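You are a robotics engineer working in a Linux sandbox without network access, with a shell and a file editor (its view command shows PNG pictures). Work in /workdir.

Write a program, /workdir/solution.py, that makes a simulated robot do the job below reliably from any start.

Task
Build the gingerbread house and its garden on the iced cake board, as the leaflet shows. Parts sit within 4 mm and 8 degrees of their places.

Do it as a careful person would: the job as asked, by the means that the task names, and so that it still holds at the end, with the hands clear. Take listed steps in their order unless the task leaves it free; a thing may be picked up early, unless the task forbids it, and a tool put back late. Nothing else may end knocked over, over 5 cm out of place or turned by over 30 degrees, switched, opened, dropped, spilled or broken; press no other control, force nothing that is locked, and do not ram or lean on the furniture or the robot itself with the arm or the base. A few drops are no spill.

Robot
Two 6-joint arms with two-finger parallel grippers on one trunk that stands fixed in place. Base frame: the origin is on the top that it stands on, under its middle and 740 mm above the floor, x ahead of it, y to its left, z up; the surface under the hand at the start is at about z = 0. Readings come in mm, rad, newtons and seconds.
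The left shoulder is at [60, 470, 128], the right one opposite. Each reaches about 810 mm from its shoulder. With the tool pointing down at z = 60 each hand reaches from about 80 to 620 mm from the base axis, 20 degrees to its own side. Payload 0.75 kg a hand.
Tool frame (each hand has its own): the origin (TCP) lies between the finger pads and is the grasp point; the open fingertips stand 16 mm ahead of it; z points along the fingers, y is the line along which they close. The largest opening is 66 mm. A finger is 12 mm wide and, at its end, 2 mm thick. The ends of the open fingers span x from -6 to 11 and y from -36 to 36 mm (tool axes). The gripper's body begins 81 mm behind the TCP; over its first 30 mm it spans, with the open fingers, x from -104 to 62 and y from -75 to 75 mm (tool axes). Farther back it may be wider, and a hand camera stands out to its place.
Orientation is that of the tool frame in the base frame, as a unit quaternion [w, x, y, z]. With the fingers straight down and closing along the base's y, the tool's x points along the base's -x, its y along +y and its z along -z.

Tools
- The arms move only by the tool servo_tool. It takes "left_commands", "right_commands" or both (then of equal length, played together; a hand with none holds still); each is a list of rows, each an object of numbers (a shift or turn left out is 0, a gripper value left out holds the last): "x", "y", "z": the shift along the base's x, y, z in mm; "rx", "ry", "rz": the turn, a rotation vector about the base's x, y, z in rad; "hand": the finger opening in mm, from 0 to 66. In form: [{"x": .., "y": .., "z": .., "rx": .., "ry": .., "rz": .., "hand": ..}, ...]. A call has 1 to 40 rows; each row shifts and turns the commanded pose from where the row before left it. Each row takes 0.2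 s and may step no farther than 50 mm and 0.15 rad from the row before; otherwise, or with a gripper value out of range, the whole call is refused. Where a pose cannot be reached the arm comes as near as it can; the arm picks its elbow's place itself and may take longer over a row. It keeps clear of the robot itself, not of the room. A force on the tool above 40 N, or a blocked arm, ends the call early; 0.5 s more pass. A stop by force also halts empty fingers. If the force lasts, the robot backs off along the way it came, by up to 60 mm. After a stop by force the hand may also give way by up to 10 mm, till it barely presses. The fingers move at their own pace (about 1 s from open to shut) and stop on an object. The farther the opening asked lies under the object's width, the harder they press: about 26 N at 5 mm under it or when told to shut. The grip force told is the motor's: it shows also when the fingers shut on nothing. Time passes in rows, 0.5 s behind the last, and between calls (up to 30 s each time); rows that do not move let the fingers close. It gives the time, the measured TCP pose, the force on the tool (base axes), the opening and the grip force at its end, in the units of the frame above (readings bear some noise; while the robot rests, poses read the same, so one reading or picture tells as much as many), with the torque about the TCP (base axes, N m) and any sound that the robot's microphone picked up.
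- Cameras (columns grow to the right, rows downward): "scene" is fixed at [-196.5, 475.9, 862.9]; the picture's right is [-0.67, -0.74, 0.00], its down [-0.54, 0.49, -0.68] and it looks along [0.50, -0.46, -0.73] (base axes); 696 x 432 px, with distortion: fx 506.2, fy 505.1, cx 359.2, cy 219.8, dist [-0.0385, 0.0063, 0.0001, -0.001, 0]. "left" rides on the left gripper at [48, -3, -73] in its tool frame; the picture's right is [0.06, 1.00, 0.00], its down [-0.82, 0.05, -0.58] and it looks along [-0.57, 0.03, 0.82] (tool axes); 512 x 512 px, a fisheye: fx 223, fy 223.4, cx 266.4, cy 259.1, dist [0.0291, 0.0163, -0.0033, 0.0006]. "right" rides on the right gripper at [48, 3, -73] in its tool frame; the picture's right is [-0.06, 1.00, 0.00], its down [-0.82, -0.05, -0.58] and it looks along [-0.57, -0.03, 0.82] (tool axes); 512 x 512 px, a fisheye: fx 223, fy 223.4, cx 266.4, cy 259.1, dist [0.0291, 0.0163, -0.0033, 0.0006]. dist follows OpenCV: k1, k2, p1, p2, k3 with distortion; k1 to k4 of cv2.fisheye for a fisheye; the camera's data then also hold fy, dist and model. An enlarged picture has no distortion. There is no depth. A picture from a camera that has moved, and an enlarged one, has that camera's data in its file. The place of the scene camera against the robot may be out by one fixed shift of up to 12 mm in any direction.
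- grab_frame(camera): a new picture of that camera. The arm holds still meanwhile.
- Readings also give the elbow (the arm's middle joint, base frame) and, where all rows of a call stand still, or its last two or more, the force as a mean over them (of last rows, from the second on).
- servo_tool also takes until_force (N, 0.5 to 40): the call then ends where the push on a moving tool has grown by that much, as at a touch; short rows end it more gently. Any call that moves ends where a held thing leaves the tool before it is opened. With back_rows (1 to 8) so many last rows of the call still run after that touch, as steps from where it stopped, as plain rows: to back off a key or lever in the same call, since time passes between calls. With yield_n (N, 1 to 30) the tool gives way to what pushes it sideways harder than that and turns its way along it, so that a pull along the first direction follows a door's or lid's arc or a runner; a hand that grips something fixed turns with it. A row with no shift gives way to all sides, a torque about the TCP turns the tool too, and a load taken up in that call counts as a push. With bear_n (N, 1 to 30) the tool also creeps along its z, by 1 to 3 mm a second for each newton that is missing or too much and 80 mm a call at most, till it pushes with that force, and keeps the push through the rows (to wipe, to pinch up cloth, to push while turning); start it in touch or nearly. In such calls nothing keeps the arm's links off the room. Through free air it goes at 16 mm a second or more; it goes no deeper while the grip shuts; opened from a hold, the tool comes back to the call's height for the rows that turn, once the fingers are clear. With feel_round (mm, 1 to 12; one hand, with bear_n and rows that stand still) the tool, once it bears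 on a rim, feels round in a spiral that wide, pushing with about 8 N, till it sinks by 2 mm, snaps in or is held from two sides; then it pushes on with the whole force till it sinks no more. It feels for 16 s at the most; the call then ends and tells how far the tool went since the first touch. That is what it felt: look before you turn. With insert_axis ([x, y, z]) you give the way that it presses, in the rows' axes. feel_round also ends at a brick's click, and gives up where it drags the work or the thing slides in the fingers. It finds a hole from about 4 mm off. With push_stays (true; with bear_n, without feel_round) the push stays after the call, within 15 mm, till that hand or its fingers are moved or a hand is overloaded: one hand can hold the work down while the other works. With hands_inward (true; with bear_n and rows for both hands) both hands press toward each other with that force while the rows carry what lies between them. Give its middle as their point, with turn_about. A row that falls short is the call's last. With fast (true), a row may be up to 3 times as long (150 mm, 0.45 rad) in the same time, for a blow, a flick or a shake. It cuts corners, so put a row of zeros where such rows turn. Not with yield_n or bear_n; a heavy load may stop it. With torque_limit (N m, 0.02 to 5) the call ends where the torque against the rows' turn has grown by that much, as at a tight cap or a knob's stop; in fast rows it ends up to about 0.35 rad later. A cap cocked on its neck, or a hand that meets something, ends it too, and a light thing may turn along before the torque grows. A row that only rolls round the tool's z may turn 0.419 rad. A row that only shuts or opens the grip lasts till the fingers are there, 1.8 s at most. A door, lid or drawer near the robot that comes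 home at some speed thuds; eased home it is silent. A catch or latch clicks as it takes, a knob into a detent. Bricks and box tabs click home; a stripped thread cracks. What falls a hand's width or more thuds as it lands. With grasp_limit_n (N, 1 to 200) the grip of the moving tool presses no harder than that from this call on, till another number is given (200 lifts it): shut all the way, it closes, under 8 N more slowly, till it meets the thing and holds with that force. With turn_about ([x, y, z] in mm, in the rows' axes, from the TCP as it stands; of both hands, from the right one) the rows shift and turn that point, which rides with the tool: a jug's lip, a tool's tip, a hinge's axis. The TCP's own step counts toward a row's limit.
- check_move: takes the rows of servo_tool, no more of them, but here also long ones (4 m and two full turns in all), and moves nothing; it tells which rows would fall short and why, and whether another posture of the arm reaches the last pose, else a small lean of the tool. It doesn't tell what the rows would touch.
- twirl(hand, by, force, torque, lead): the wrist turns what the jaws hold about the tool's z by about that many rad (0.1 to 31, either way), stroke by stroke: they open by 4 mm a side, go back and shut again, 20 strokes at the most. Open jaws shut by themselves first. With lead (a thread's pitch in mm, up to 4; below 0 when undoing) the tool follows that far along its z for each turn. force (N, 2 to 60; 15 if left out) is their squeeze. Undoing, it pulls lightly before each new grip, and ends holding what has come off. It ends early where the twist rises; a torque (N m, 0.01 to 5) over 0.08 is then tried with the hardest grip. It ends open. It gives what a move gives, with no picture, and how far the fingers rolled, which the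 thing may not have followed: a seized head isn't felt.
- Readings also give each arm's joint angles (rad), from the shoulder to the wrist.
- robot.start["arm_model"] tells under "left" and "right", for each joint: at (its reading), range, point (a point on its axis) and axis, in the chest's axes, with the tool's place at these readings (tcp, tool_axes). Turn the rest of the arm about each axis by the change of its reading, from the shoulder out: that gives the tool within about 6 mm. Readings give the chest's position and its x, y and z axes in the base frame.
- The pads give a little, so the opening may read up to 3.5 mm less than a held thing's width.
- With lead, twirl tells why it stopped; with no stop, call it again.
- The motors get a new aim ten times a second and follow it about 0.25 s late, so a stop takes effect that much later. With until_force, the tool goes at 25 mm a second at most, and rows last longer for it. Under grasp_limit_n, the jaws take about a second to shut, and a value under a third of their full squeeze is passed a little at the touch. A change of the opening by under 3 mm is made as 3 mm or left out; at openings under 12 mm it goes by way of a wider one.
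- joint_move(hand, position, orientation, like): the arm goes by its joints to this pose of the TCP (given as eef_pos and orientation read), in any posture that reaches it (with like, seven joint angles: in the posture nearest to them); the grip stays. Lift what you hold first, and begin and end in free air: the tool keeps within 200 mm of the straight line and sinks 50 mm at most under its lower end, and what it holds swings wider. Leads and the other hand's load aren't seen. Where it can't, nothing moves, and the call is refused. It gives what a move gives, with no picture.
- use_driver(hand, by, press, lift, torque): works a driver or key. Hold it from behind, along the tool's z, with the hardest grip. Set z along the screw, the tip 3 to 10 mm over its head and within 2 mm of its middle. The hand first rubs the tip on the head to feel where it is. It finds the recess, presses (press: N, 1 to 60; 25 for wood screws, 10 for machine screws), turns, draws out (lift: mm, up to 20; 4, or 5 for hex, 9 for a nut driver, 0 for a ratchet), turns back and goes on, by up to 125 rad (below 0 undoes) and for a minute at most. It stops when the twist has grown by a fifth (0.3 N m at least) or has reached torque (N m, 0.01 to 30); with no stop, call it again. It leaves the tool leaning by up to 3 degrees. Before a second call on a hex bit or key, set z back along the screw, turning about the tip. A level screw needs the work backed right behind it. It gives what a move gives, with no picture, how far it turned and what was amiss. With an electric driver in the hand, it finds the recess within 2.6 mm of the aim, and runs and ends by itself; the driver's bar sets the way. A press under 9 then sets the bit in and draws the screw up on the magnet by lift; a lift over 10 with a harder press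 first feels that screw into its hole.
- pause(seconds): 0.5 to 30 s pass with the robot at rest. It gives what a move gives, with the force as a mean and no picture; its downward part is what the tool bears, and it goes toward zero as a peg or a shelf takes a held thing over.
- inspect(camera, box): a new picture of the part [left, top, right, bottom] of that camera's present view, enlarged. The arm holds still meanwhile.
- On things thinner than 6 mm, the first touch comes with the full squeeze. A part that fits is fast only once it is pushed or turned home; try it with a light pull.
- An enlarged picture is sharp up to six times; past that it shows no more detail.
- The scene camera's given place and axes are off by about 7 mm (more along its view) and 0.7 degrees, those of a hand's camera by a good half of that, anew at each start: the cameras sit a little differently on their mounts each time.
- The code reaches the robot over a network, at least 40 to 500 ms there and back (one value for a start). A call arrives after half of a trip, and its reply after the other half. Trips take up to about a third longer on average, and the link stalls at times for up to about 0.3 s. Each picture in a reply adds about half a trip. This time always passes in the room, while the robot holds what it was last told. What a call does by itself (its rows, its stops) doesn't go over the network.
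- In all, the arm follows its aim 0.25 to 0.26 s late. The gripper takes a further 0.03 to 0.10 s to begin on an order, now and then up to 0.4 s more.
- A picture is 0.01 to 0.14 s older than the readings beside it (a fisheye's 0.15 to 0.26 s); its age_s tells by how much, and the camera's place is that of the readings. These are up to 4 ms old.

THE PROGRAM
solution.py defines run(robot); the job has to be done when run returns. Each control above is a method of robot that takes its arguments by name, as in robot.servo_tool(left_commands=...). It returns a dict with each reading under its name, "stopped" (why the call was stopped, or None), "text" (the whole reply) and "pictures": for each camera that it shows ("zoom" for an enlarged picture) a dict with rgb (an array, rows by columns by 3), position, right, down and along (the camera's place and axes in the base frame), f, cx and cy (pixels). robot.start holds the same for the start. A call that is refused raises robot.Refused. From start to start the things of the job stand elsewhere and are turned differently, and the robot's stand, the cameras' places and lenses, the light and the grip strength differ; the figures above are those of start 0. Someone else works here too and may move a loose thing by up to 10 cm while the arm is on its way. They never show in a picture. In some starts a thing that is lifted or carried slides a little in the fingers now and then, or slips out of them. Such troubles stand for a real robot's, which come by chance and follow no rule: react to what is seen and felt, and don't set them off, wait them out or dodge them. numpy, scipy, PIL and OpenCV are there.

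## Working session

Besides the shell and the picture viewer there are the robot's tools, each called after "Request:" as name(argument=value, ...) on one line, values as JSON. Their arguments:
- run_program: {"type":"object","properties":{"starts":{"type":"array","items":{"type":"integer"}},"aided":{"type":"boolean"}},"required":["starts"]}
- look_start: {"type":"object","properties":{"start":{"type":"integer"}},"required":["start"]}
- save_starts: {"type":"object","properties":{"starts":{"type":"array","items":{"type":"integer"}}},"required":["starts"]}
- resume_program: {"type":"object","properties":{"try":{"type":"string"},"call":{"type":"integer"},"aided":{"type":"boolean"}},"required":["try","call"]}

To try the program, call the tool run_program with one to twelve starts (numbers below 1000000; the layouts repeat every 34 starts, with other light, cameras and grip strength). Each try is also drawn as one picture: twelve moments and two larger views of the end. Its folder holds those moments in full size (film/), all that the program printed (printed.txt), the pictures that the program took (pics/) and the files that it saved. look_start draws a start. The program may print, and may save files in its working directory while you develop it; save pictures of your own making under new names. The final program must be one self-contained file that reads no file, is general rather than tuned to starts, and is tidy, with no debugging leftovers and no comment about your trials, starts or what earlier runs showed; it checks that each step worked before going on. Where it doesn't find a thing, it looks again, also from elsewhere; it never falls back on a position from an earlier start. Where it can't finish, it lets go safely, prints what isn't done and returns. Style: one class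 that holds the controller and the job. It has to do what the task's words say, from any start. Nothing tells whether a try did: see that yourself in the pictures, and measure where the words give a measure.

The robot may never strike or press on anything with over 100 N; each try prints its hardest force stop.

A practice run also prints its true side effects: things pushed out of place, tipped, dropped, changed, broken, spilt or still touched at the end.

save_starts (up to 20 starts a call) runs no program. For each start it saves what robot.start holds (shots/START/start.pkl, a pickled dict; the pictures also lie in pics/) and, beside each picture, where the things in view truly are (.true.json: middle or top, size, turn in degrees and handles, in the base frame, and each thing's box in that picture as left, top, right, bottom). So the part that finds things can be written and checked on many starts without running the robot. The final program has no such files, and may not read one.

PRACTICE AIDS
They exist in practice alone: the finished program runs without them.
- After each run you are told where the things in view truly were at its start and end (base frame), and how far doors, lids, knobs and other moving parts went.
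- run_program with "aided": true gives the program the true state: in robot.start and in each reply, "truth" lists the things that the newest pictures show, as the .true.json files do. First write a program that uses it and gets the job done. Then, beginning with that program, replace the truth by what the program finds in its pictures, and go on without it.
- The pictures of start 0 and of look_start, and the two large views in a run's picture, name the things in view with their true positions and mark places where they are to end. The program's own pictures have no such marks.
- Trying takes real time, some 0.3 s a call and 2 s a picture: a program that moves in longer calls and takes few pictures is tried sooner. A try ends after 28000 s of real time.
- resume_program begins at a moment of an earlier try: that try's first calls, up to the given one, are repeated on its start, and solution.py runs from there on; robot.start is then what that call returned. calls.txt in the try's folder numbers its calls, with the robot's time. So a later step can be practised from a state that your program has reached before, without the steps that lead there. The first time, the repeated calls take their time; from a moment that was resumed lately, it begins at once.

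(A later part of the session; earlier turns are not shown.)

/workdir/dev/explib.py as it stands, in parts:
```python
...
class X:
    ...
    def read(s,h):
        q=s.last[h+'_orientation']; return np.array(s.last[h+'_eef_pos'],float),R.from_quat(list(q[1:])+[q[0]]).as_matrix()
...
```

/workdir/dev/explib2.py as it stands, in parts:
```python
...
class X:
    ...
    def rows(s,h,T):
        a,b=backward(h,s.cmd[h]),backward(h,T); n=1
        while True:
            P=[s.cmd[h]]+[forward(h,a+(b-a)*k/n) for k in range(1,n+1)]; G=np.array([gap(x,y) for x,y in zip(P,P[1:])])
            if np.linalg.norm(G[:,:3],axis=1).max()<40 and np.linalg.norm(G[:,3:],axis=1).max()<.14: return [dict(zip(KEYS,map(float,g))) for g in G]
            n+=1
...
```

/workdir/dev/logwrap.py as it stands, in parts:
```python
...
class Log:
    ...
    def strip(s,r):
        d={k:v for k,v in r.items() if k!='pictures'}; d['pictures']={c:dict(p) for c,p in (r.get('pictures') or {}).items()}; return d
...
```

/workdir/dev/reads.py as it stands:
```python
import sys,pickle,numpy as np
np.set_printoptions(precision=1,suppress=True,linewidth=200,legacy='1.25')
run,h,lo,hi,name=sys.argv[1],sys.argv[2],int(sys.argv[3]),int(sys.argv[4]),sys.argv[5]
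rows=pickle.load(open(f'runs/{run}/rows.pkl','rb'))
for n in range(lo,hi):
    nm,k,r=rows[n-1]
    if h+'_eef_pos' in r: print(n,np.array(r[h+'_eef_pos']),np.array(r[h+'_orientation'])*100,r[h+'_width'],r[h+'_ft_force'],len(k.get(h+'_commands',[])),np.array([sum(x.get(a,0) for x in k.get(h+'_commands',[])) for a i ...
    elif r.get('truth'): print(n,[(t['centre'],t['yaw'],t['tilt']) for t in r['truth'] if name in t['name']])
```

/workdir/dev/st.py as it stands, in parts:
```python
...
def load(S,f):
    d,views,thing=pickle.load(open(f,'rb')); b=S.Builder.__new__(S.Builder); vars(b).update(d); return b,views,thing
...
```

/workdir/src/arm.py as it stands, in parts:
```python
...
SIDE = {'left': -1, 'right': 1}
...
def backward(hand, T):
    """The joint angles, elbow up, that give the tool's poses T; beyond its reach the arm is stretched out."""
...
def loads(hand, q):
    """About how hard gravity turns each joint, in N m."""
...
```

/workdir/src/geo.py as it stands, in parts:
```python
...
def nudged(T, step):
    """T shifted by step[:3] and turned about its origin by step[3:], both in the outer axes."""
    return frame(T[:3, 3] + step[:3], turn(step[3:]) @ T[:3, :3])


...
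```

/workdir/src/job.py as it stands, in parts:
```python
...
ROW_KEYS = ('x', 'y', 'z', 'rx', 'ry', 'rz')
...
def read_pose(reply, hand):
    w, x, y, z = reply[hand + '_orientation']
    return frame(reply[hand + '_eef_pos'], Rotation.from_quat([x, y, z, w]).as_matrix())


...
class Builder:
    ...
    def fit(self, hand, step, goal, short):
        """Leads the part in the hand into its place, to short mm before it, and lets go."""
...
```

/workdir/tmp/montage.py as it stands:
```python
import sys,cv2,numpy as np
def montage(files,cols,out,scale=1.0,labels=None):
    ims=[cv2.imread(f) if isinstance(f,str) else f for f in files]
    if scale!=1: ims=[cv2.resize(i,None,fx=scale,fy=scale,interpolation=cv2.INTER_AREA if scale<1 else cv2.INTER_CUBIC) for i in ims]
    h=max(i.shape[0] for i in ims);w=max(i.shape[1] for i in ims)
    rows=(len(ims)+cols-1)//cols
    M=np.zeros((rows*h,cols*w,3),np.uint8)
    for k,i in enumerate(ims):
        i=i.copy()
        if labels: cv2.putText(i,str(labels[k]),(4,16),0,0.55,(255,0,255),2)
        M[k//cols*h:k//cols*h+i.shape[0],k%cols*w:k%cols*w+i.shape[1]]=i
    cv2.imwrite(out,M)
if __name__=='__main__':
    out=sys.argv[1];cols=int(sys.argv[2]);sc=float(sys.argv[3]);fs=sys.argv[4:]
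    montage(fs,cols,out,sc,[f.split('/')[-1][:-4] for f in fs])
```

View /workdir/tmp/m.png

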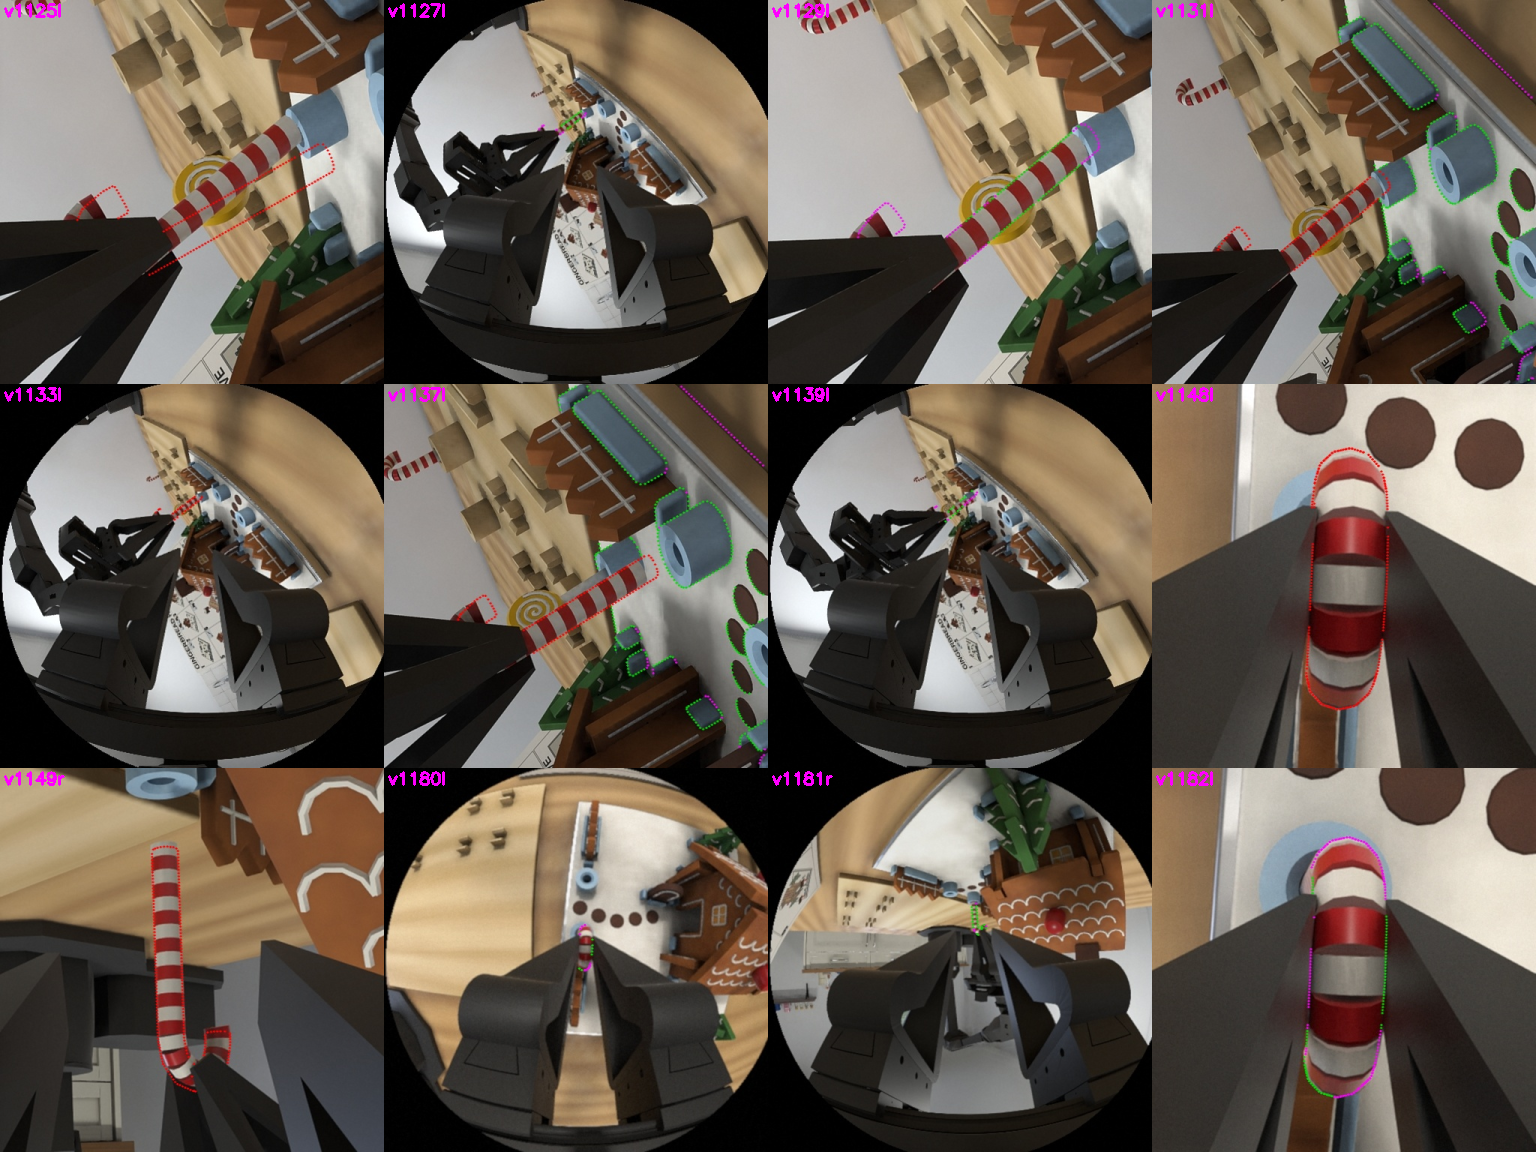

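```bash
cd /workdir && cat > dev/pic.py <<'E'
"""pic(run,n) -> path of the picture taken in call n"""
import pickle,glob,os,functools
@functools.lru_cache(None)
def order(run):
    D=f'/workdir/runs/{run}'; rows=pickle.load(open(D+'/rows.pkl','rb'))
    F=sorted([f for f in glob.glob(D+'/pics/*.png') if int(os.path.basename(f).split('_')[0])],key=lambda f:int(os.path.basename(f).split('_')[0]))
    return dict(zip([i+1 for i,x in enumerate(rows) if x[2].get('pictures')],F))
def pic(run,n): return order(run)[n]
E
python3 - <<'E'
import sys; sys.path.insert(0,'dev')
from pic import *; import cv2,numpy as np
a=cv2.imread(pic('016_start41',1149)); print(a.shape, pic('016_start41',1149))
b=cv2.imread('runs/016_start41/v1149r.jpg')
c=cv2.imread(pic('016_start38',1018)); 
d=cv2.imread(pic('016_start40',1131))
f=lambda a,x0,x1,y0,y1,s: cv2.resize(a[y0:y1,x0:x1],None,fx=s,fy=s,interpolation=cv2.INTER_CUBIC)
A=np.hstack([f(a,180,330,85,445,2.6),f(b,180,330,85,445,2.6)]); C=f(c,210,300,30,480,2.08); D=f(d,10,110,80,180,4)
M=np.zeros((940,A.shape[1]+C.shape[1]+400,3),np.uint8); M[:A.shape[0],:A.shape[1]]=A; M[:C.shape[0],A.shape[1]:A.shape[1]+C.shape[1]]=C; M[:400,-400:]=D
cv2.imwrite('tmp/m.png',M)
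E
```

```text
(512, 512, 3) /workdir/runs/016_start41/pics/1208_zoom.png
```

View /workdir/tmp/m.png

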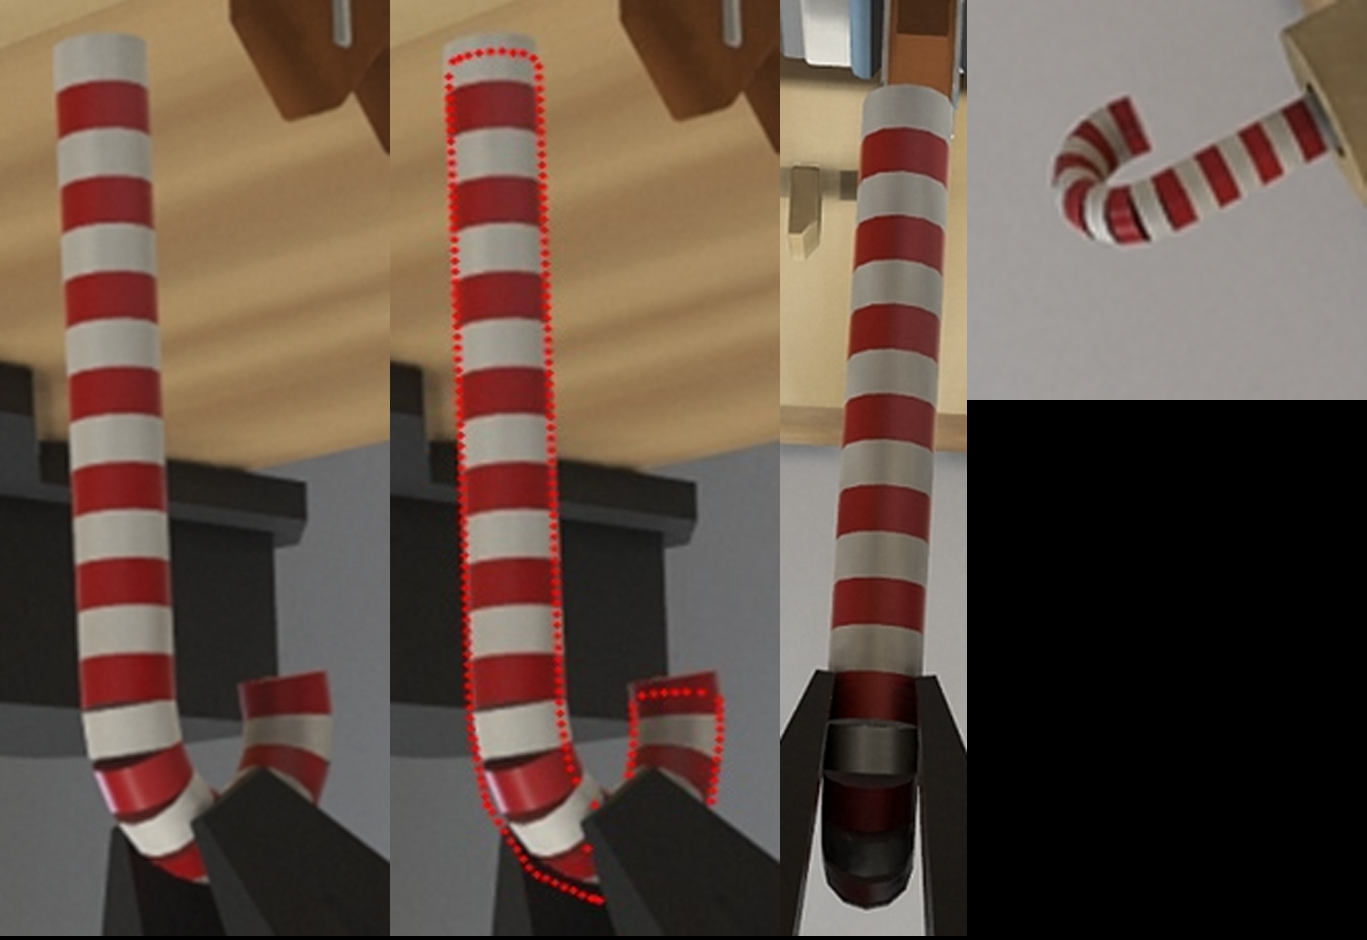

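```bash
cd /workdir && awk '/ROUTE lolli/{f=1} f' runs/016_start36/log.txt | grep -E "ROUTE|see [lr]+ lolli|grasped|TROUBLE|DOWN|PLACED|down" | head -40 | sed -E 's/array//g; s/ +/ /g' | cut -c1-150
```

```text
[1096 2450s] ROUTE lollipop [('right', ([ 0., 0., 53.]), ([ 0.26, 0. , -0.97]))] 0.7195470169390672
[1100 2461s] see r lollipop q0.99 ['158/158 0.17'] moved [-2.9 -0.7 -0.8] [ 0.2 1.1 -6.9] 
[1105 2465s] see r lollipop q0.94 ['188/197 0.19'] moved [-0.4 -0.1 -0.1] [-0. 0.1 -0.1] 
[1109 2469s] grasped 5.5 7 [0.48 0. 0.69] [ 0.09 -0.02 0.27]
[1115 2487s] see rl lollipop q0.62 ['69/193 1.05', '73/75 0.36'] moved [-0.4 -1.2 -0.4] [-0.4 -0.2 -2.7] 
[1117 2490s] see rl lollipop q0.60 ['59/174 1.36', '47/49 1.10'] moved [ 0. -0. -0.] [ 0. -0. -0.1] 
[1121 2495s] see rl lollipop q0.60 [] moved [0. 0. 0.] [0. 0. 0.] 
[1123 2497s] see rl lollipop q0.66 ['15/23 0.49', '17/25 0.37'] moved [-0.8 0.2 -3.2] [0.2 1.1 0.6] 
[1125 2499s] see rl lollipop q0.53 ['59/188 0.23', '102/137 0.62'] moved [-0.4 1.2 1. ] [1.6 0.1 2. ] 
[1130 2504s] down lost 0.0 h 12.1 [-0.43 0.1 -0. ] [0.09 0.26 0.14] [5.0, 13.9, 5.4]
[1131 2506s] down lost 0.6 h 11.2 [-0.43 0.47 -0. ] [0.08 0.08 0.27] [8.7, 19.0, 5.3]
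[1132 2508s] down lost 0.0 h 2.0 [-1.35 -0.95 -0. ] [-0.23 0.26 0.24] [13.6, 33.7, 2.5]
[1133 2511s] down lost 0.9 h 1.3 [-1.03 -1.27 -0. ] [-0.14 0.3 0.56] [-12.8, -23.9, -6.5]
[1134 2513s] down lost 0.0 h -1.8 [ 0.25 -0.22 0. ] [-0.15 0.19 0.06] [9.1, 21.9, 12.6]
[1137 2518s] see rl lollipop q0.49 [] moved [0. 0. 0.] [0. 0. 0.] 
[1139 2522s] see rl lollipop q0.57 ['23/30 0.49', '22/27 0.22'] moved [-0.6 3.6 3.1] [ 2.7 1.1 -0.1] 
[1141 2525s] see rl lollipop q0.45 ['101/220 0.25', '118/144 0.41'] moved [ 1.1 -5.4 0.2] [-5.6 -0.7 0.7] 
[1141 2525s] DOWN 0 True height 9.0 top 9.7
[1147 2534s] see rl lollipop q0.56 [] moved [0. 0. 0.] [0. 0. 0.] 
[1149 2537s] see rl lollipop q0.67 ['27/37 0.76', '18/29 0.48'] moved [ 0.7 -1.2 -2.3] [-0.7 -0.9 0.1] 
[1151 2539s] see rl lollipop q0.54 ['74/166 0.28', '127/151 0.57'] moved [-0.5 2.4 2. ] [3.1 0.5 0. ] 
[1155 2544s] see rl lollipop q0.64 ['64/151 0.25', '73/78 0.41'] moved [-0.1 1.7 -0.1] [1.9 0.1 0.3] 
[1155 2544s] DOWN 1 True height 26.5 top 27.3
[1162 2554s] see rl lollipop q0.62 ['55/153 0.27', '91/103 0.36'] moved [ 0.1 -0.3 0.2] [-0.8 0.1 -0.1] 
[1167 2563s] see rl lollipop q0.61 ['68/150 0.17', '22/26 0.27'] moved [ 0.1 0.2 -0.3] [ 0.4 -0.2 -0.1] 
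[1167 2563s] DOWN 2 True height 49.5 top 50.0
[1174 2573s] see rl lollipop q0.54 [] moved [0. 0. 0.] [0. 0. 0.] 
[1176 2576s] see rl lollipop q0.61 ['20/25 0.23', '15/18 0.23'] moved [ 0.4 -0.2 -2.2] [-1.7 -0.2 -0.5] 
[1178 2578s] see rl lollipop q0.56 ['42/180 0.19', '120/135 0.44'] moved [ 0. 0.4 -0.6] [-0. -0.1 -0.9] 
[1183 2584s] down lost 2.4 h 17.8 [-0.88 0.29 -0. ] [ 0.03 -0.09 -0.02] [12.2, 25.7, 3.9]
[1184 2585s] down lost 3.6 h 17.3 [-0.36 1.45 -0. ] [ 0.18 -0.26 -0.04] [2.4, 6.1, -2.3]
[1187 2588s] see rl lollipop q0.55 [] moved [0. 0. 0.] [0. 0. 0.] 
[1189 2591s] see rl lollipop q0.62 ['21/32 0.29', '17/19 0.22'] moved [-0.2 0.4 0. ] [1.2 0.2 0.1] 
[1191 2594s] see rl lollipop q0.63 ['22/154 0.10', '121/142 0.25'] moved [ 0.8 -1.4 -0.5] [-1.5 -0.6 0.3] 
[1191 2594s] DOWN 3 True height 22.1 top 22.2
[1195 2600s] see rl lollipop q0.59 [] moved [0. 0. 0.] [0. 0. 0.] 
[1197 2603s] see rl lollipop q0.65 ['18/25 0.25', '16/18 0.44'] moved [-0.4 0.5 -0.1] [ 0.6 0.3 -0.1] 
[1199 2605s] see rl lollipop q0.57 ['44/180 0.19', '92/105 0.23'] moved [-0.5 1.6 0.4] [ 1.5 0.5 -0.6] 
[1210 2622s] see rl lollipop q0.67 ['65/198 1.02', '46/52 0.29'] moved [ 0.5 -0.6 -0.8] [ 0.4 -0.5 0.5] 
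[1210 2622s] DOWN 4 True height 35.2 top 35.6
```

```bash
cd /workdir && ls runs/016_start36/v1[123]*.jpg | sed 's/.*v//; s/.jpg//' | tr '\n' ' '
```

```text
1100r 1105r 1114r 1115l 1117l 1117r 1121l 1121r 1122r 1123l 1124r 1125l 1137l 1137r 1138r 1139l 1140r 1141l 1147l 1147r 1148r 1149l 1150r 1151l 1155l 1155r 1162l 1162r 1167l 1167r 1174l 1174r 1175r 1176l 1177r 1178l 1187l 1187r 1188r 1189l 1190r 1191l 1195l 1195r 1196r 1197l 1198r 1199l 1210l 1210r 1219l 1219r 1220r 1221l 1222r 1223l 1243l 1243r 1262l 1262r 1263r 1264l 1265r 1266l 1270l 1270r 1276r 1279l 1280l 1281l 1285l 1286l 1292r 1295l 1296l 1303r 1304l 1305r 1306l 1307r 1308l 1310l 1310r 1311r 1312l 1313r 1314l 1322l 1322r 1346l 1346r 1347r 1348l 1349r 1350l 1355l 1355r 1356r 1357l 
```

```bash
cd /workdir && python3 tmp/montage.py tmp/m.png 4 0.75 runs/016_start36/v1{105r,114r,115l,121l,124r,125l,137l,141l}.jpg && python3 dev/reads.py 016_start36 right 1126 1136 xx | cut -c1-200; grep -E "^\[(111[0-3]|112[6-9]) " runs/016_start36/log.txt | cut -c1-170
```

```text
1126 [308.5 101.5 104.9] [-7.  72.  68.2 10.8] 5.5 [-4.7, -11.7, -1.0] 3 [ 0.2 -0.5 -5.5]
1127 [308.6 101.7  98.8] [-6.5 72.7 67.6 10.5] 5.5 [6.0, 10.6, 5.5] 3 [-0.5  0.2 -3.7]
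1128 [308.2 101.1  98.6] [-6.4 72.7 67.6 10.3] 5.5 [1.0, 0.5, 0.3] 2 [-0.8 -0.4  3.7]
1129 [307.8 101.6 100. ] [-6.5 72.7 67.6 10.5] 5.5 [-10.6, -23.7, -4.0] 2 [ 0.   1.3 -4.4]
1130 [307.6 102.1  92.8] [-6.5 72.7 67.6 10.3] 5.5 [5.0, 13.9, 5.4] 2 [-0.2 -0.4 -3.7]
1131 [307.4 102.5  91.9] [-6.4 72.6 67.7 10.4] 5.5 [8.7, 19.0, 5.3] 3 [ 1.8 -0.4  3.5]
1132 [306.7 101.5  82.7] [-6.3 72.6 67.7 10.1] 5.5 [13.6, 33.7, 2.5] 3 [ 1.8 -0.5  8.7]
1133 [307.1 101.1  81.9] [-6.4 72.4 67.9 10.1] 5.5 [-12.8, -23.9, -6.5] 3 [  0.9  -0.  -24.6]
1134 [308.2 102.2  78.9] [-6.3 72.7 67.6 10.2] 5.5 [9.1, 21.9, 12.6] 3 [-0.6  1.5 -3.1]
1135 [308.2 102.9  86.6] [-6.4 72.7 67.6 10.4] 5.5 [-13.0, -28.3, -5.8] 2 [-0.5  1.5 11.8]
[1110 2472s] way right 2 [ 65.  51.  33.   4.  81. 160.]
[1112 2481s] way left 1 [ 27.   3. 138.  90.  48. -99.]
[1126 2500s]   app 5.92 lost 4.0 [-0.58 -0.59 -0.  ] [-0.92 -0.11 -1.23] [-4.7, -11.7, -1.0]
[1127 2501s]   app -0.21 lost 0.2 [-0.75  0.05 -0.  ] [-0.25 -0.1  -0.15] [6.0, 10.6, 5.5]
[1128 2502s]   app -0.39 lost 0.2 [-0.24  0.93 -0.  ] [-0.01 -0.19 -0.16] [1.0, 0.5, 0.3]
[1129 2503s]   app 1.03 lost 1.8 [0.03 0.19 0.  ] [-0.25 -0.09 -0.15] [-10.6, -23.7, -4.0]
```

View /workdir/tmp/m.png

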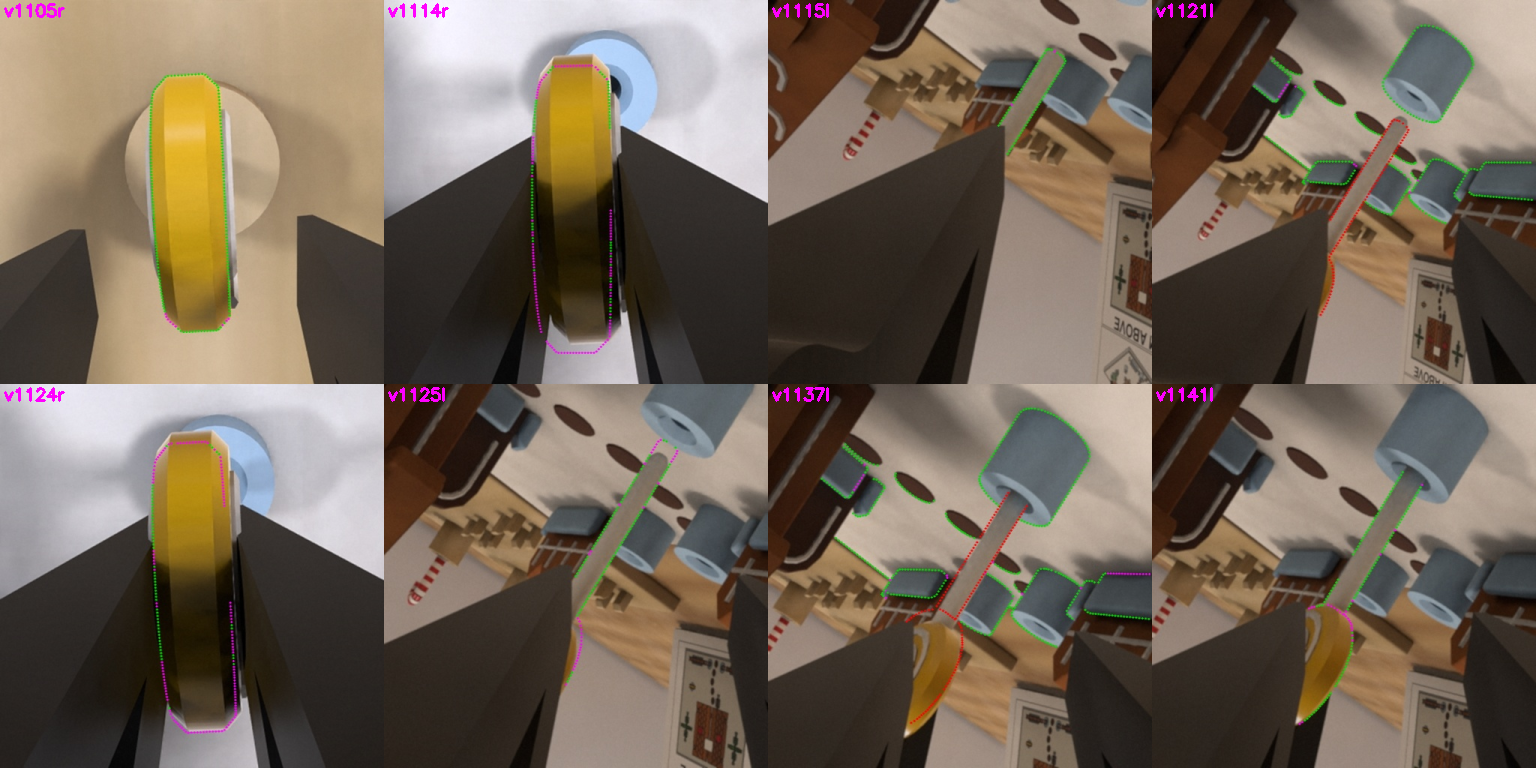

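```bash
cd /workdir && cat > dev/lag3.py <<'E'
import sys,pickle,numpy as np
sys.path[:0]=['/workdir/dev','/workdir/src']
from job import *
np.set_printoptions(precision=2,suppress=True,linewidth=200,legacy='1.25')
def table(run):
    rows=pickle.load(open(f'/workdir/runs/{run}/rows.pkl','rb')); cmd={}; last={}; out={'left':[],'right':[]}
    for n,(nm,k,r) in enumerate(rows):
        for h in SIDE:
            if h+'_eef_pos' not in r or nm not in('servo_tool','joint_move'): continue
            q=backward(h,read_pose(r,h))
            if nm=='joint_move' and k['hand']==h: cmd[h]=read_pose({'a_eef_pos':k['position'],'a_orientation':k['orientation']},'a')
            c=k.get(h+'_commands')
            if c and h in cmd:
                q0=backward(h,cmd[h])
                for row in c: cmd[h]=nudged(cmd[h],np.array([row.get(a,0) for a in ROW_KEYS],float))
                qc=backward(h,cmd[h])
                if not r['stopped']: out[h].append(np.r_[n+1,len(c),q,qc,q-last[h],qc-q0,loads(h,q)])
            last[h]=q
    return {h:np.array(v) for h,v in out.items()}
if __name__=='__main__':
  for s in (36,38,39,40,41,42,43):
    t=table(f'016_start{s}'); pickle.dump(t,open(f'/workdir/tmp/lag{s}.pkl','wb'))
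    for h,A in t.items():
        q,qc,dq,dc,L=(A[:,2+6*i:8+6*i] for i in range(5)); lag=np.degrees(q-qc); line=f'{s} {h[0]} '
        for j in range(6):
            res=[]
            for sg in (1,-1):
                m=(sg*np.degrees(dq[:,j])>0.25)&(sg*dc[:,j]>0)&(A[:,1]<8)
                if j in(1,2):
                    x=L[m,j]-(7,5)[j==2]; p=np.polyfit(x,lag[m,j],1); e=lag[m,j]-np.polyval(p,x); ok=np.abs(e)<2.5*e.std(); p=np.polyfit(x[ok],lag[m,j][ok],1); e=lag[m,j]-np.polyval(p,x)
                    res.append('%.2f%+.2fL(%.2f)'%(p[1],p[0],1.48*np.median(np.abs(e))))
                else: res.append('%.2f'%np.median(lag[m,j]))
            line+='| '+' '.join(res)+' '
        print(line)
E
python3 dev/lag3.py
```

```text
36 l | -0.15 0.09 | 0.24+0.11L(0.15) 2.13+0.25L(0.13) | -0.32-0.10L(0.26) 0.39-0.53L(0.29) | -0.15 -0.00 | 0.02 0.30 | -0.02 0.16 
36 r | -0.21 -0.01 | 0.15+0.06L(0.49) 2.00+0.09L(0.82) | -0.53-0.15L(0.44) 0.03+0.10L(1.31) | 0.01 0.21 | 0.37 0.43 | -0.26 -0.15 
38 l | -0.00 0.27 | 0.38+0.11L(0.29) 2.06+0.31L(0.20) | -0.31-0.05L(0.30) 0.25+0.04L(0.31) | -0.47 0.15 | 0.08 0.25 | -0.05 0.52 
38 r | -0.18 0.28 | -0.12+0.14L(0.29) 1.87+0.26L(0.12) | 0.38+0.21L(0.30) 1.12-0.01L(0.47) | -0.00 0.18 | -0.19 0.04 | 0.04 0.16 
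39 l | -0.12 0.05 | 0.21+0.06L(0.13) 2.17+0.18L(0.31) | 0.24+0.15L(0.34) 0.78+0.13L(0.37) | -0.30 -0.06 | -0.27 -0.04 | 0.15 0.39 
39 r | 0.04 0.27 | -0.06+0.09L(0.27) 1.95+0.18L(0.36) | 0.32-0.09L(0.38) 1.26+0.04L(0.37) | -0.09 -0.04 | -0.39 -0.07 | -0.02 0.25 
40 l | -0.04 0.12 | 0.27+0.10L(0.26) 2.10+0.38L(0.38) | -0.09+0.10L(0.26) 0.63-0.01L(0.42) | -0.08 0.14 | -0.32 0.18 | -0.04 -0.02 
40 r | -0.09 0.08 | 0.34+0.06L(0.20) 2.34+0.23L(0.15) | -0.27-0.04L(0.27) 0.24-0.44L(0.46) | -0.18 0.01 | -0.08 0.21 | -0.01 0.08 
41 l | -0.27 0.02 | 0.24+0.12L(0.29) 2.29+0.23L(0.44) | -0.42-0.01L(0.38) 0.01+0.18L(0.65) | -0.23 0.12 | 0.41 0.44 | -0.17 0.16 
41 r | -0.02 0.41 | 0.18+0.13L(0.18) 1.98+0.34L(0.21) | -0.08-0.09L(0.32) 0.43-0.16L(0.32) | -0.15 0.04 | 0.30 0.25 | -0.18 0.00 
42 l | -0.06 0.28 | 0.44-0.05L(0.50) 3.32-0.83L(1.30) | 0.35+0.01L(0.62) 1.34+0.43L(1.05) | 0.04 0.16 | -0.50 -0.07 | 0.02 -0.03 
42 r | -0.46 0.08 | 0.36+0.06L(0.29) 2.14+0.25L(0.23) | -0.01+0.24L(0.45) 0.63-0.34L(0.62) | -0.02 0.22 | -0.32 -0.07 | -0.25 0.16 
43 l | -0.23 0.14 | 0.31+0.11L(0.15) 2.23+0.17L(0.17) | -0.22+0.13L(0.34) -0.00+2.93L(0.53) | -0.21 -0.04 | -0.03 0.41 | -0.20 -0.04 /workdir/dev/lag3.py:30: RankWarning: Polyfit may be poorly conditioned
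  x=L[m,j]-(7,5)[j==2]; p=np.polyfit(x,lag[m,j],1); e=lag[m,j]-np.polyval(p,x); ok=np.abs(e)<2.5*e.std(); p=np.polyfit(x[ok],lag[m,j][ok],1); e=lag[m,j]-np.polyval(p,x)
Traceback (most recent call last):
  File "/workdir/dev/lag3.py", line 30, in <module>
    x=L[m,j]-(7,5)[j==2]; p=np.polyfit(x,lag[m,j],1); e=lag[m,j]-np.polyval(p,x); ok=np.abs(e)<2.5*e.std(); p=np.polyfit(x[ok],lag[m,j][ok],1); e=lag[m,j]-np.polyval(p,x)
                                                                                                              ~~~~~~~~~~^^^^^^^^^^^^^^^^^^^^^^
TypeError: expected non-empty vector for x
```

```bash
cd /workdir && cat > dev/fits.py <<'E'
"""one line for each insertion: posture, attempts, heights at which it stuck"""
import sys,re,glob
for D in sorted(glob.glob('/workdir/runs/%s_start*'%sys.argv[1])):
    L=open(D+'/log.txt').read().split('\n'); ways=[]; downs=[]; route=''; fit=None
    for l in L:
        m=re.match(r'\[(\d+) (\d+)s\] +(\S+) ?(.*)',l)
        if not m: continue
        n,t,k,rest=m.groups()
        if k=='ROUTE': ways=[]; downs=[]; name=rest.split(' [')[0]; legs=re.findall(r"\('(\w)\w+', array\(\[([^\]]*)\]\), array\(\[([^\]]*)\]",rest); cost=float(rest.split()[-1]); t0=int(t); n0=n
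        if k=='way': ways.append(rest)
        if k=='DOWN':
            downs.append(rest.split()[3])
            if len(downs)==1: fit=[w for w in ways if w[0]==legs[-1][0]][-1]
        if k in('PLACED','TROUBLE') and downs:
            if len(sys.argv)<3 or len(downs)>1 or k=='TROUBLE' or sys.argv[2] in name:
                print(D[-2:],n0,name[:9],''.join(g[0] for g in legs),'c%.0f'%cost,'q',re.sub(r'[ .]+',' ',fit.split('[')[1]).strip(' ]'),'g',re.sub(r'[ .]+','',legs[-1][1]),'|',' '.join(downs),'T' if k=='TROUBLE' else '',int(t)-t0,'s')
            downs=[]
E
python3 dev/fits.py 016 xx; python3 dev/fits.py 016 | awk '{for(i=1;i<=NF;i++) if($i=="q"){e=$(i+3)}; n=0; f=0; for(i=1;i<=NF;i++){if($i=="|")f=i}; n=NF-f-2; b=int(e/10)*10; c[b]++; if(n>1) r[b]++} END{for(b in c) print b,c[b],r[b]+0}' | sort -n | tr '\n' ';'
```

```text
36 244 wall l c1 q 72 35 51 -0 96 64 g 0,0,46 | 60.6 2.9 1.9  192 s
36 636 split-top r c9 q 75 47 42 2 75 -11 g -0,-0,48 | 23.5 23.7 0.0  166 s
36 769 pointed t rl c10 q 53 -7 124 28 45 118 g 14,0,19 | 32.1 0.2  260 s
36 871 pointed t r c4 q 71 12 87 -2 80 -15 g 0,0,60 | 62.1 7.7  153 s
36 946 fence r c2 q 59 53 36 5 77 153 g 8,0,25 | 15.9 44.1 15.2 0.5  186 s
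36 1096 lollipop r c1 q 65 51 33 4 81 160 g 0,0,53 | 9.0 26.5 49.5 22.1 35.2 30.1 29.4 T 270 s
37 494 roof r c3 q 49 23 82 26 57 124 g 0,0,14 | 14.3 13.6 13.9 13.7 13.8 13.8 14.1 T 303 s
37 628 roof r c1 q 47 20 89 37 51 111 g -0,-3,13 | 13.9 14.0 13.3 13.9 14.1 13.2 13.4 T 322 s
37 793 roof r c1 q 45 20 91 42 50 104 g 0,-6,12 | 14.9 13.7 T 114 s
38 121 doorway g l c0 q 60 40 44 0 96 148 g 0,0,92 | 13.7 1.7  118 s
38 181 wall l c12 q 74 39 50 -29 84 -107 g 52,0,46 | 57.3 0.6  164 s
38 394 roof l c5 q 65 33 63 -20 65 -3 g 0,0,16 | 2.6 0.6  203 s
39 76 window ga l c0 q 51 36 55 9 77 142 g 0,0,92 | 3.0 0.2  135 s
39 700 pointed t r c4 q 46 15 90 11 63 133 g -13,0,28 | 32.0 0.2  181 s
39 787 pointed t rl c9 q 39 10 104 30 50 114 g 14,0,19 | 32.1 0.2  207 s
39 937 fence r c1 q 75 50 39 -0 90 166 g 8,0,25 | 11.5 0.1  141 s
40 180 wall l c14 q 77 34 62 -29 75 -100 g -52,0,27 | 64.6 1.8  147 s
40 408 roof l c3 q 58 35 56 8 75 -34 g 0,0,16 | -2.4 -0.3  216 s
40 795 pointed t rl c10 q 40 9 105 30 49 113 g 14,0,19 | 32.0 31.7 28.9 31.7 0.0  350 s
40 994 fence r c1 q 77 51 38 -3 90 -14 g 8,0,25 | 5.0 0.8  127 s
40 1103 cane r c0 q 74 26 77 -3 77 -16 g 0,0,55 | 5.5 -1.9  129 s
40 1313 cane r c0 q 74 26 76 -3 78 -16 g 0,0,55 | 0.6 2.0 -2.0  228 s
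41 309 door l c3 q 49 12 116 63 34 -89 g 5,0,31 | 9.0 0.6  135 s
41 435 roof lrl c15 q 66 40 47 0 94 -113 g 0,0,16 | 3.5 8.4 14.2 0.0  394 s
41 997 lollipop r c0 q 83 43 47 -14 90 86 g -0,0,53 | 5.1 1.1  163 s
42 556 chimney r c1 q 53 37 45 10 86 146 g 0,0,24 | 4.6 0.8  187 s
42 743 pointed t r c4 q 51 26 66 1 88 -37 g 0,0,60 | 30.9 9.0  183 s
42 961 pointed t l c4 q 43 13 92 14 65 134 g -13,0,32 | 60.4 52.0 49.8 81.1 83.2 78.6 61.7 T 434 s
42 1117 pointed t lrl c14 q 43 14 92 14 65 134 g 14,0,28 | 38.8 17.7 31.7 35.3 T 454 s
43 75 window ga l c0 q 50 41 46 9 82 138 g 0,0,92 | 19.5 0.1  137 s
43 210 wall l c12 q 74 38 51 -29 83 73 g -52,0,46 | 2.6 1.2  129 s
20 1 0;30 5 4;40 17 6;50 27 5;60 15 3;70 13 2;80 8 3;90 11 4;100 7 2;110 4 1;120 1 1;
```

```bash
cd /workdir && for s in 36 37 38 39 40 41 42 43; do awk -v s=$s '/ROUTE/{f=($4=="roof"); c=0; if(f){x=$0; gsub(/array|[ (\[\]]/,"",x); print s, substr(x,index(x,"roof"),110)}} f&&/grasped/{print "   ",$1,$4,$6,$7,$8,$9; c=2} f&&c>0&&/see [lr]+ roof/{c--; if(c==1){y=$0; sub(/.*moved/,"",y); print "      ",$6,y}}' runs/016_start$s/log.txt | sed -E 's/ +/ /g'; done | cut -c1-140 | head -90; python3 dev/reads.py 016_start43 left 417 440 roof | cut -c1-160 | awk 'NR<6||NR>14'
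```

```text
36 roof'left',0.,0.,14.),-0.13,-0.22,-0.97))1.3408480621710623
 [420 15.7 [-0.08 -0.67 -0.41] [
 q0.77 [ 0.3 -0.3 -0.8] [0.2 0. 1.3] err [-1. 0.1 -1. ] 1.2
36 roof'left',0.,0.,14.),0.13,0.22,-0.97)),'right',-50.,3.,3.),0.87,0.5,0.)),'left',-0.,0.,16.),0.35,-0.61,-0.71)
 [465 15.7 [ 0.38 -0.2 -0.27]
36 roof'left',0.,0.,14.),0.13,0.22,-0.97)),'right',-50.,3.,3.),0.87,0.5,0.)),'left',-0.,0.,16.),0.35,-0.61,-0.71)
 [512 15.6 [ 0.85 -0.41 1.23]
 q0.88 [-0.2 -0.1 -0.7] [-0. -0.2 -0.6] err [-0.4 -1.3 -0.3] 1.0
 [526 6.1 [ 0.11 -0.37 0.05]
 q0.84 [ 0. -0.7 -0.3] [ 0.1 -0.1 -0.1] err [0.4 0.6 0.6] 0.1
 [553 16.4 [0.36 0.11 0.82] [
 q0.64 [ 0.1 0.4 -1.4] [-0.1 0.6 0.9] err [ 0. -0.8 -1.4] 0.8
37 roof'left',0.,0.,16.),0.75,-0.43,-0.5))5.426479395678441
 [364 15.4 [-0.45 -0.44 -0.14] [-0.09
37 roof'left',0.,0.,16.),-0.,-0.87,-0.5))3.7583689975724885
 [411 15.5 [0.16 0.43 0.19] [-0.09
 q0.57 [0. 0. 0.] [0. 0. 0.] err [-0.8 0.2 0.7] 0.2
37 roof'right',0.,0.,14.),-0.,-0.26,-0.97))2.892355944140183
 [508 15.7 [0.36 0.28 0.37] [-0.05
 q0.84 [-0.3 0.7 -0.2] [-0.2 0.3 0.4] err [-1.3 -0.6 -0.2] 0.2
37 roof'right',-0.,-3.,13.),0.01,-0.13,-0.99))1.1854146370191128
37 roof'right',0.,-6.,12.),0.01,-0.08,-1.))1.4837938692720187
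38 roof'left',0.,0.,16.),0.43,-0.75,-0.5))4.53420592474085
 [407 15.6 [-0.04 0.2 0.38] [-0.15
 q0.59 [0. 0. 0.] [0. 0. 0.] err [-0.5 -0.2 0.7] 0.4
38 roof'left',0.,0.,14.),0.26,0.,-0.97))1.9933600996933136
 [486 15.6 [-0.24 -0.43 0.09] [
 q0.81 [-0.4 -0.7 -0.1] [ 0.2 0.2 -0.1] err [ 0.4 -0.2 0.4] 0.2
39 roof'right',0.,0.,16.),-0.25,-0.43,-0.87))2.7848059284091913
 [422 15.8 [-0. 0.66 0.08] [-0.26
 q0.77 [-0. 0.1 1.2] [ 0.3 0.3 -0. ] err [-1.4 -0. -0.9] 0.0
39 roof'left',0.,0.,16.),-0.,-0.71,-0.71))2.7130736124419066
 [481 15.8 [ 0.35 -0.05 -0.51]
 q0.79 [-0.4 0.3 -0. ] [-0.3 -0.1 -0.2] err [ 0.7 -0.1 1.1] -0.0
40 roof'left',0.,0.,16.),-0.,-0.87,-0.5))3.9445079147790443
40 roof'left',0.,0.,16.),-0.,-0.87,-0.5))3.1475974407978478
 [423 15.8 [ 0.45 -0.48 0.15]
 q0.49 [0. 0. 0.] [0. 0. 0.] err [-2.1 -1.2 -1.9] 0.1
40 roof'left',0.,0.,14.),-0.13,-0.22,-0.97))1.2806951521297902
 [528 15.6 [-0.55 0.27 0.1 ]
 q0.82 [ 0.3 -1.3 0.1] [-1.3 1.2 -0.8] err [0.8 0.1 0.4] 0.1
41 roof'left',0.,0.,16.),-0.25,-0.43,-0.87))2.944418620146605
 [394 15.7 [ 0.4 -0.43 -0.79]
 q0.57 [0. 0. 0.] [0. 0. 0.] err [-0.3 0.7 0. ] 0.5
41 roof'left',0.,0.,14.),0.22,0.13,-0.97)),'right',-50.,3.,3.),0.87,-0.5,-0.)),'left',0.,0.,16.),-0.,-0.71,-0.71)
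 [447 15.7 [ 0.24 -0.08 0.38]
 q0.70 [ 0.4 -0. 0. ] [-0.2 0.6 -0.1] err [-0.4 -0.1 0.3] 1.3
 [465 6.1 [-0.55 -0.25 1.31] [-0.59
 q0.84 [-0. 0.2 -0.4] [-0.2 -0. -0. ] err [0. 0.4 0.4] 0.0
 [485 16.6 [ 0.18 -0.2 -0.97]
 q0.78 [ 0.1 -0.3 -0.2] [-0.3 0.3 0.2] err [ 0.7 0.9 -0.5] 0.4
42 roof'left',0.,0.,16.),-0.,-0.87,-0.5))4.522717704367131
 [461 15.7 [ 0.15 -0.54 -0.05]
 q0.49 [0. 0. 0.] [0. 0. 0.] err [-1.7 0.3 2.3] -1.1
42 roof'left',0.,0.,14.),-0.13,-0.22,-0.97))1.0594165874896149
 [520 16.0 [-0. -0.71 -0.59] [-0.04
 q0.82 [-0.7 -1.3 0.8] [ 0.3 -0.2 -0.1] err [0.5 0.6 0.7] 0.3
43 roof'left',0.,0.,16.),-0.,-0.87,-0.5))3.9469817402665988
 [434 15.8 [-0.31 0.56 0. ]
43 roof'left',-0.,-1.,16.),-0.,-0.87,-0.5))0.5275907023324351
43 roof'left',-0.,-1.,16.),-0.,-0.87,-0.5))0.5275907023324351
43 roof'left',-0.,-1.,16.),-0.,-0.87,-0.5))0.5275907023324351
43 roof'left',-0.,-1.,16.),-0.,-0.87,-0.5))0.5275907023324351
43 roof'left',-0.,-1.,16.),-0.,-0.87,-0.5))0.5275907023324351
417 [226.  125.5  87.5] [48.2 59.8 63.8 -5.2] 20.5 [-0.1, 0.5, 1.8] 0 [0 0 0]
418 [226.1 125.6  87.3] [48.1 59.8 63.8 -5.2] 31.5 [-2.0, 2.2, 0.0] 2 [0. 0. 0.]
419 [247.7 566.5  74.1] [-36.6  74.5  55.7   3.2] 31.5 [-8.6, 0.4, -0.3] 40 [ 22.1 442.9 -16.1]
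420 [178.  525.   88.7] [ -6.9  83.6  38.6 -38.3] 31.5 [-5.3, -1.9, -0.8] 34 [  42.6 -154.4  -25.2]
421 [([277.0, 366.0, 22.0], -13.0, 0), ([129.0, 294.0, 18.0], -68.0, 6)]
431 [277.4 378.6  35.6] [ 31.2  68.8  52.8 -38.8] 31.5 [3.2, 2.0, 2.3] 5 [-2.4 -8.  -5. ]
432 [277.3 374.8  34.7] [ 31.3  68.8  52.7 -38.8] 31.5 [2.7, 2.0, 3.7] 3 [-0.6 -3.9 -1.9]
433 [275.8 373.5  33.7] [ 31.4  68.9  52.7 -38.7] 31.5 [3.5, 2.9, 1.3] 2 [-1.1 -1.2  0. ]
434 [275.  372.4  33.2] [ 31.4  68.8  52.8 -38.6] 15.8 [0.8, 0.4, 1.8] 2 [0. 0. 0.]
435 [218.9 449.3  74.9] [ 10.2  80.4  45.9 -36.4] 16.3 [30.6, -13.4, -5.8] 40 [-73.3  89.4  40.8]
436 [218.8 450.   79.4] [ 10.1  81.3  45.  -35.5] 16.0 [5.7, -5.0, 0.3] 40 [-70.7  89.2  36.2]
437 [219.3 449.8  79.2] [ 10.3  81.4  44.9 -35.4] 15.8 [0.0, -1.5, -1.7] 0 [0 0 0]
438 [219.6 449.8  79.2] [ 10.3  81.4  45.  -35.3] 15.8 [-0.7, -2.4, -1.1] 0 [0 0 0]
439 [220.2 449.9  79.2] [ 10.3  81.5  44.9 -35.1] 15.8 [0.0, -1.7, -2.5] 2 [ 0.8 -0.2 -0.2]
```

```bash
cd /workdir && grep -E "^\[(419|420) " runs/016_start43/log.txt | cut -c1-420; echo; cat runs/016_start*/log.txt | grep -vE "^\[[0-9]+ [0-9]+s\] +(see|app|down|way|squash|grasped|ROUTE|FOUND|PLACED|DOWN|SURVEY|CAL|TROUBLE)" | grep -E "^\[" | sed -E 's/^\[[0-9]+ [0-9]+s\] //; s/[-0-9.]+/N/g' | cut -c1-230 | sort | uniq -c | sort -rn | head -14
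```

```text
      3 NOWAY N left [ N N  N   N  N  N] [  N   N  N N   N  N] [(N, N), (N, N)]
      2 NOWAY N right [ N N  N   N  N  N] [  N   N  N N   N  N] [(N, N), (N, N)]
      2 NOWAY N left [ N N  N   N  N  N] [ N  N N N  N N] [(N, N), (N, N)]
      2 NOWAY N left [ N  N N  N  N  N] [ N N  N  N  N  N] [(N, N), (N, N)]
      1 NOWAY N right [ N N  N   N  N  N] [N  N N N  N N] [(N, N), (N, N)]
      1 NOWAY N right [ N N  N   N  N  N] [N  N N N  N   N] [(N, N), (N, N)]
      1 NOWAY N right [ N N  N   N  N  N] [ N   N N N  N  N] [(N, N), (N, N)]
      1 NOWAY N right [ N  N N   N  N N] [N N N  N N N] [(N, N), (N, N)]
      1 NOWAY N right [ N  N  N N  N  N] [ N  N N N  N N] [(N, N), (N, N)]
      1 NOWAY N right [  N   N  N N   N  N] [ N N  N  N  N  N] [(N, N), (N, N)]
      1 NOWAY N right [  N   N   N   N   N N] [ N  N  N  N  N N] [(N, N), (N, N)]
      1 NOWAY N left [ N N  N  N  N  N] [ N  N N N  N N] [(N, N), (N, N)]
      1 NOWAY N left [ N N  N  N  N  N] [ N   N N N  N N] [(N, N), (N, N)]
```

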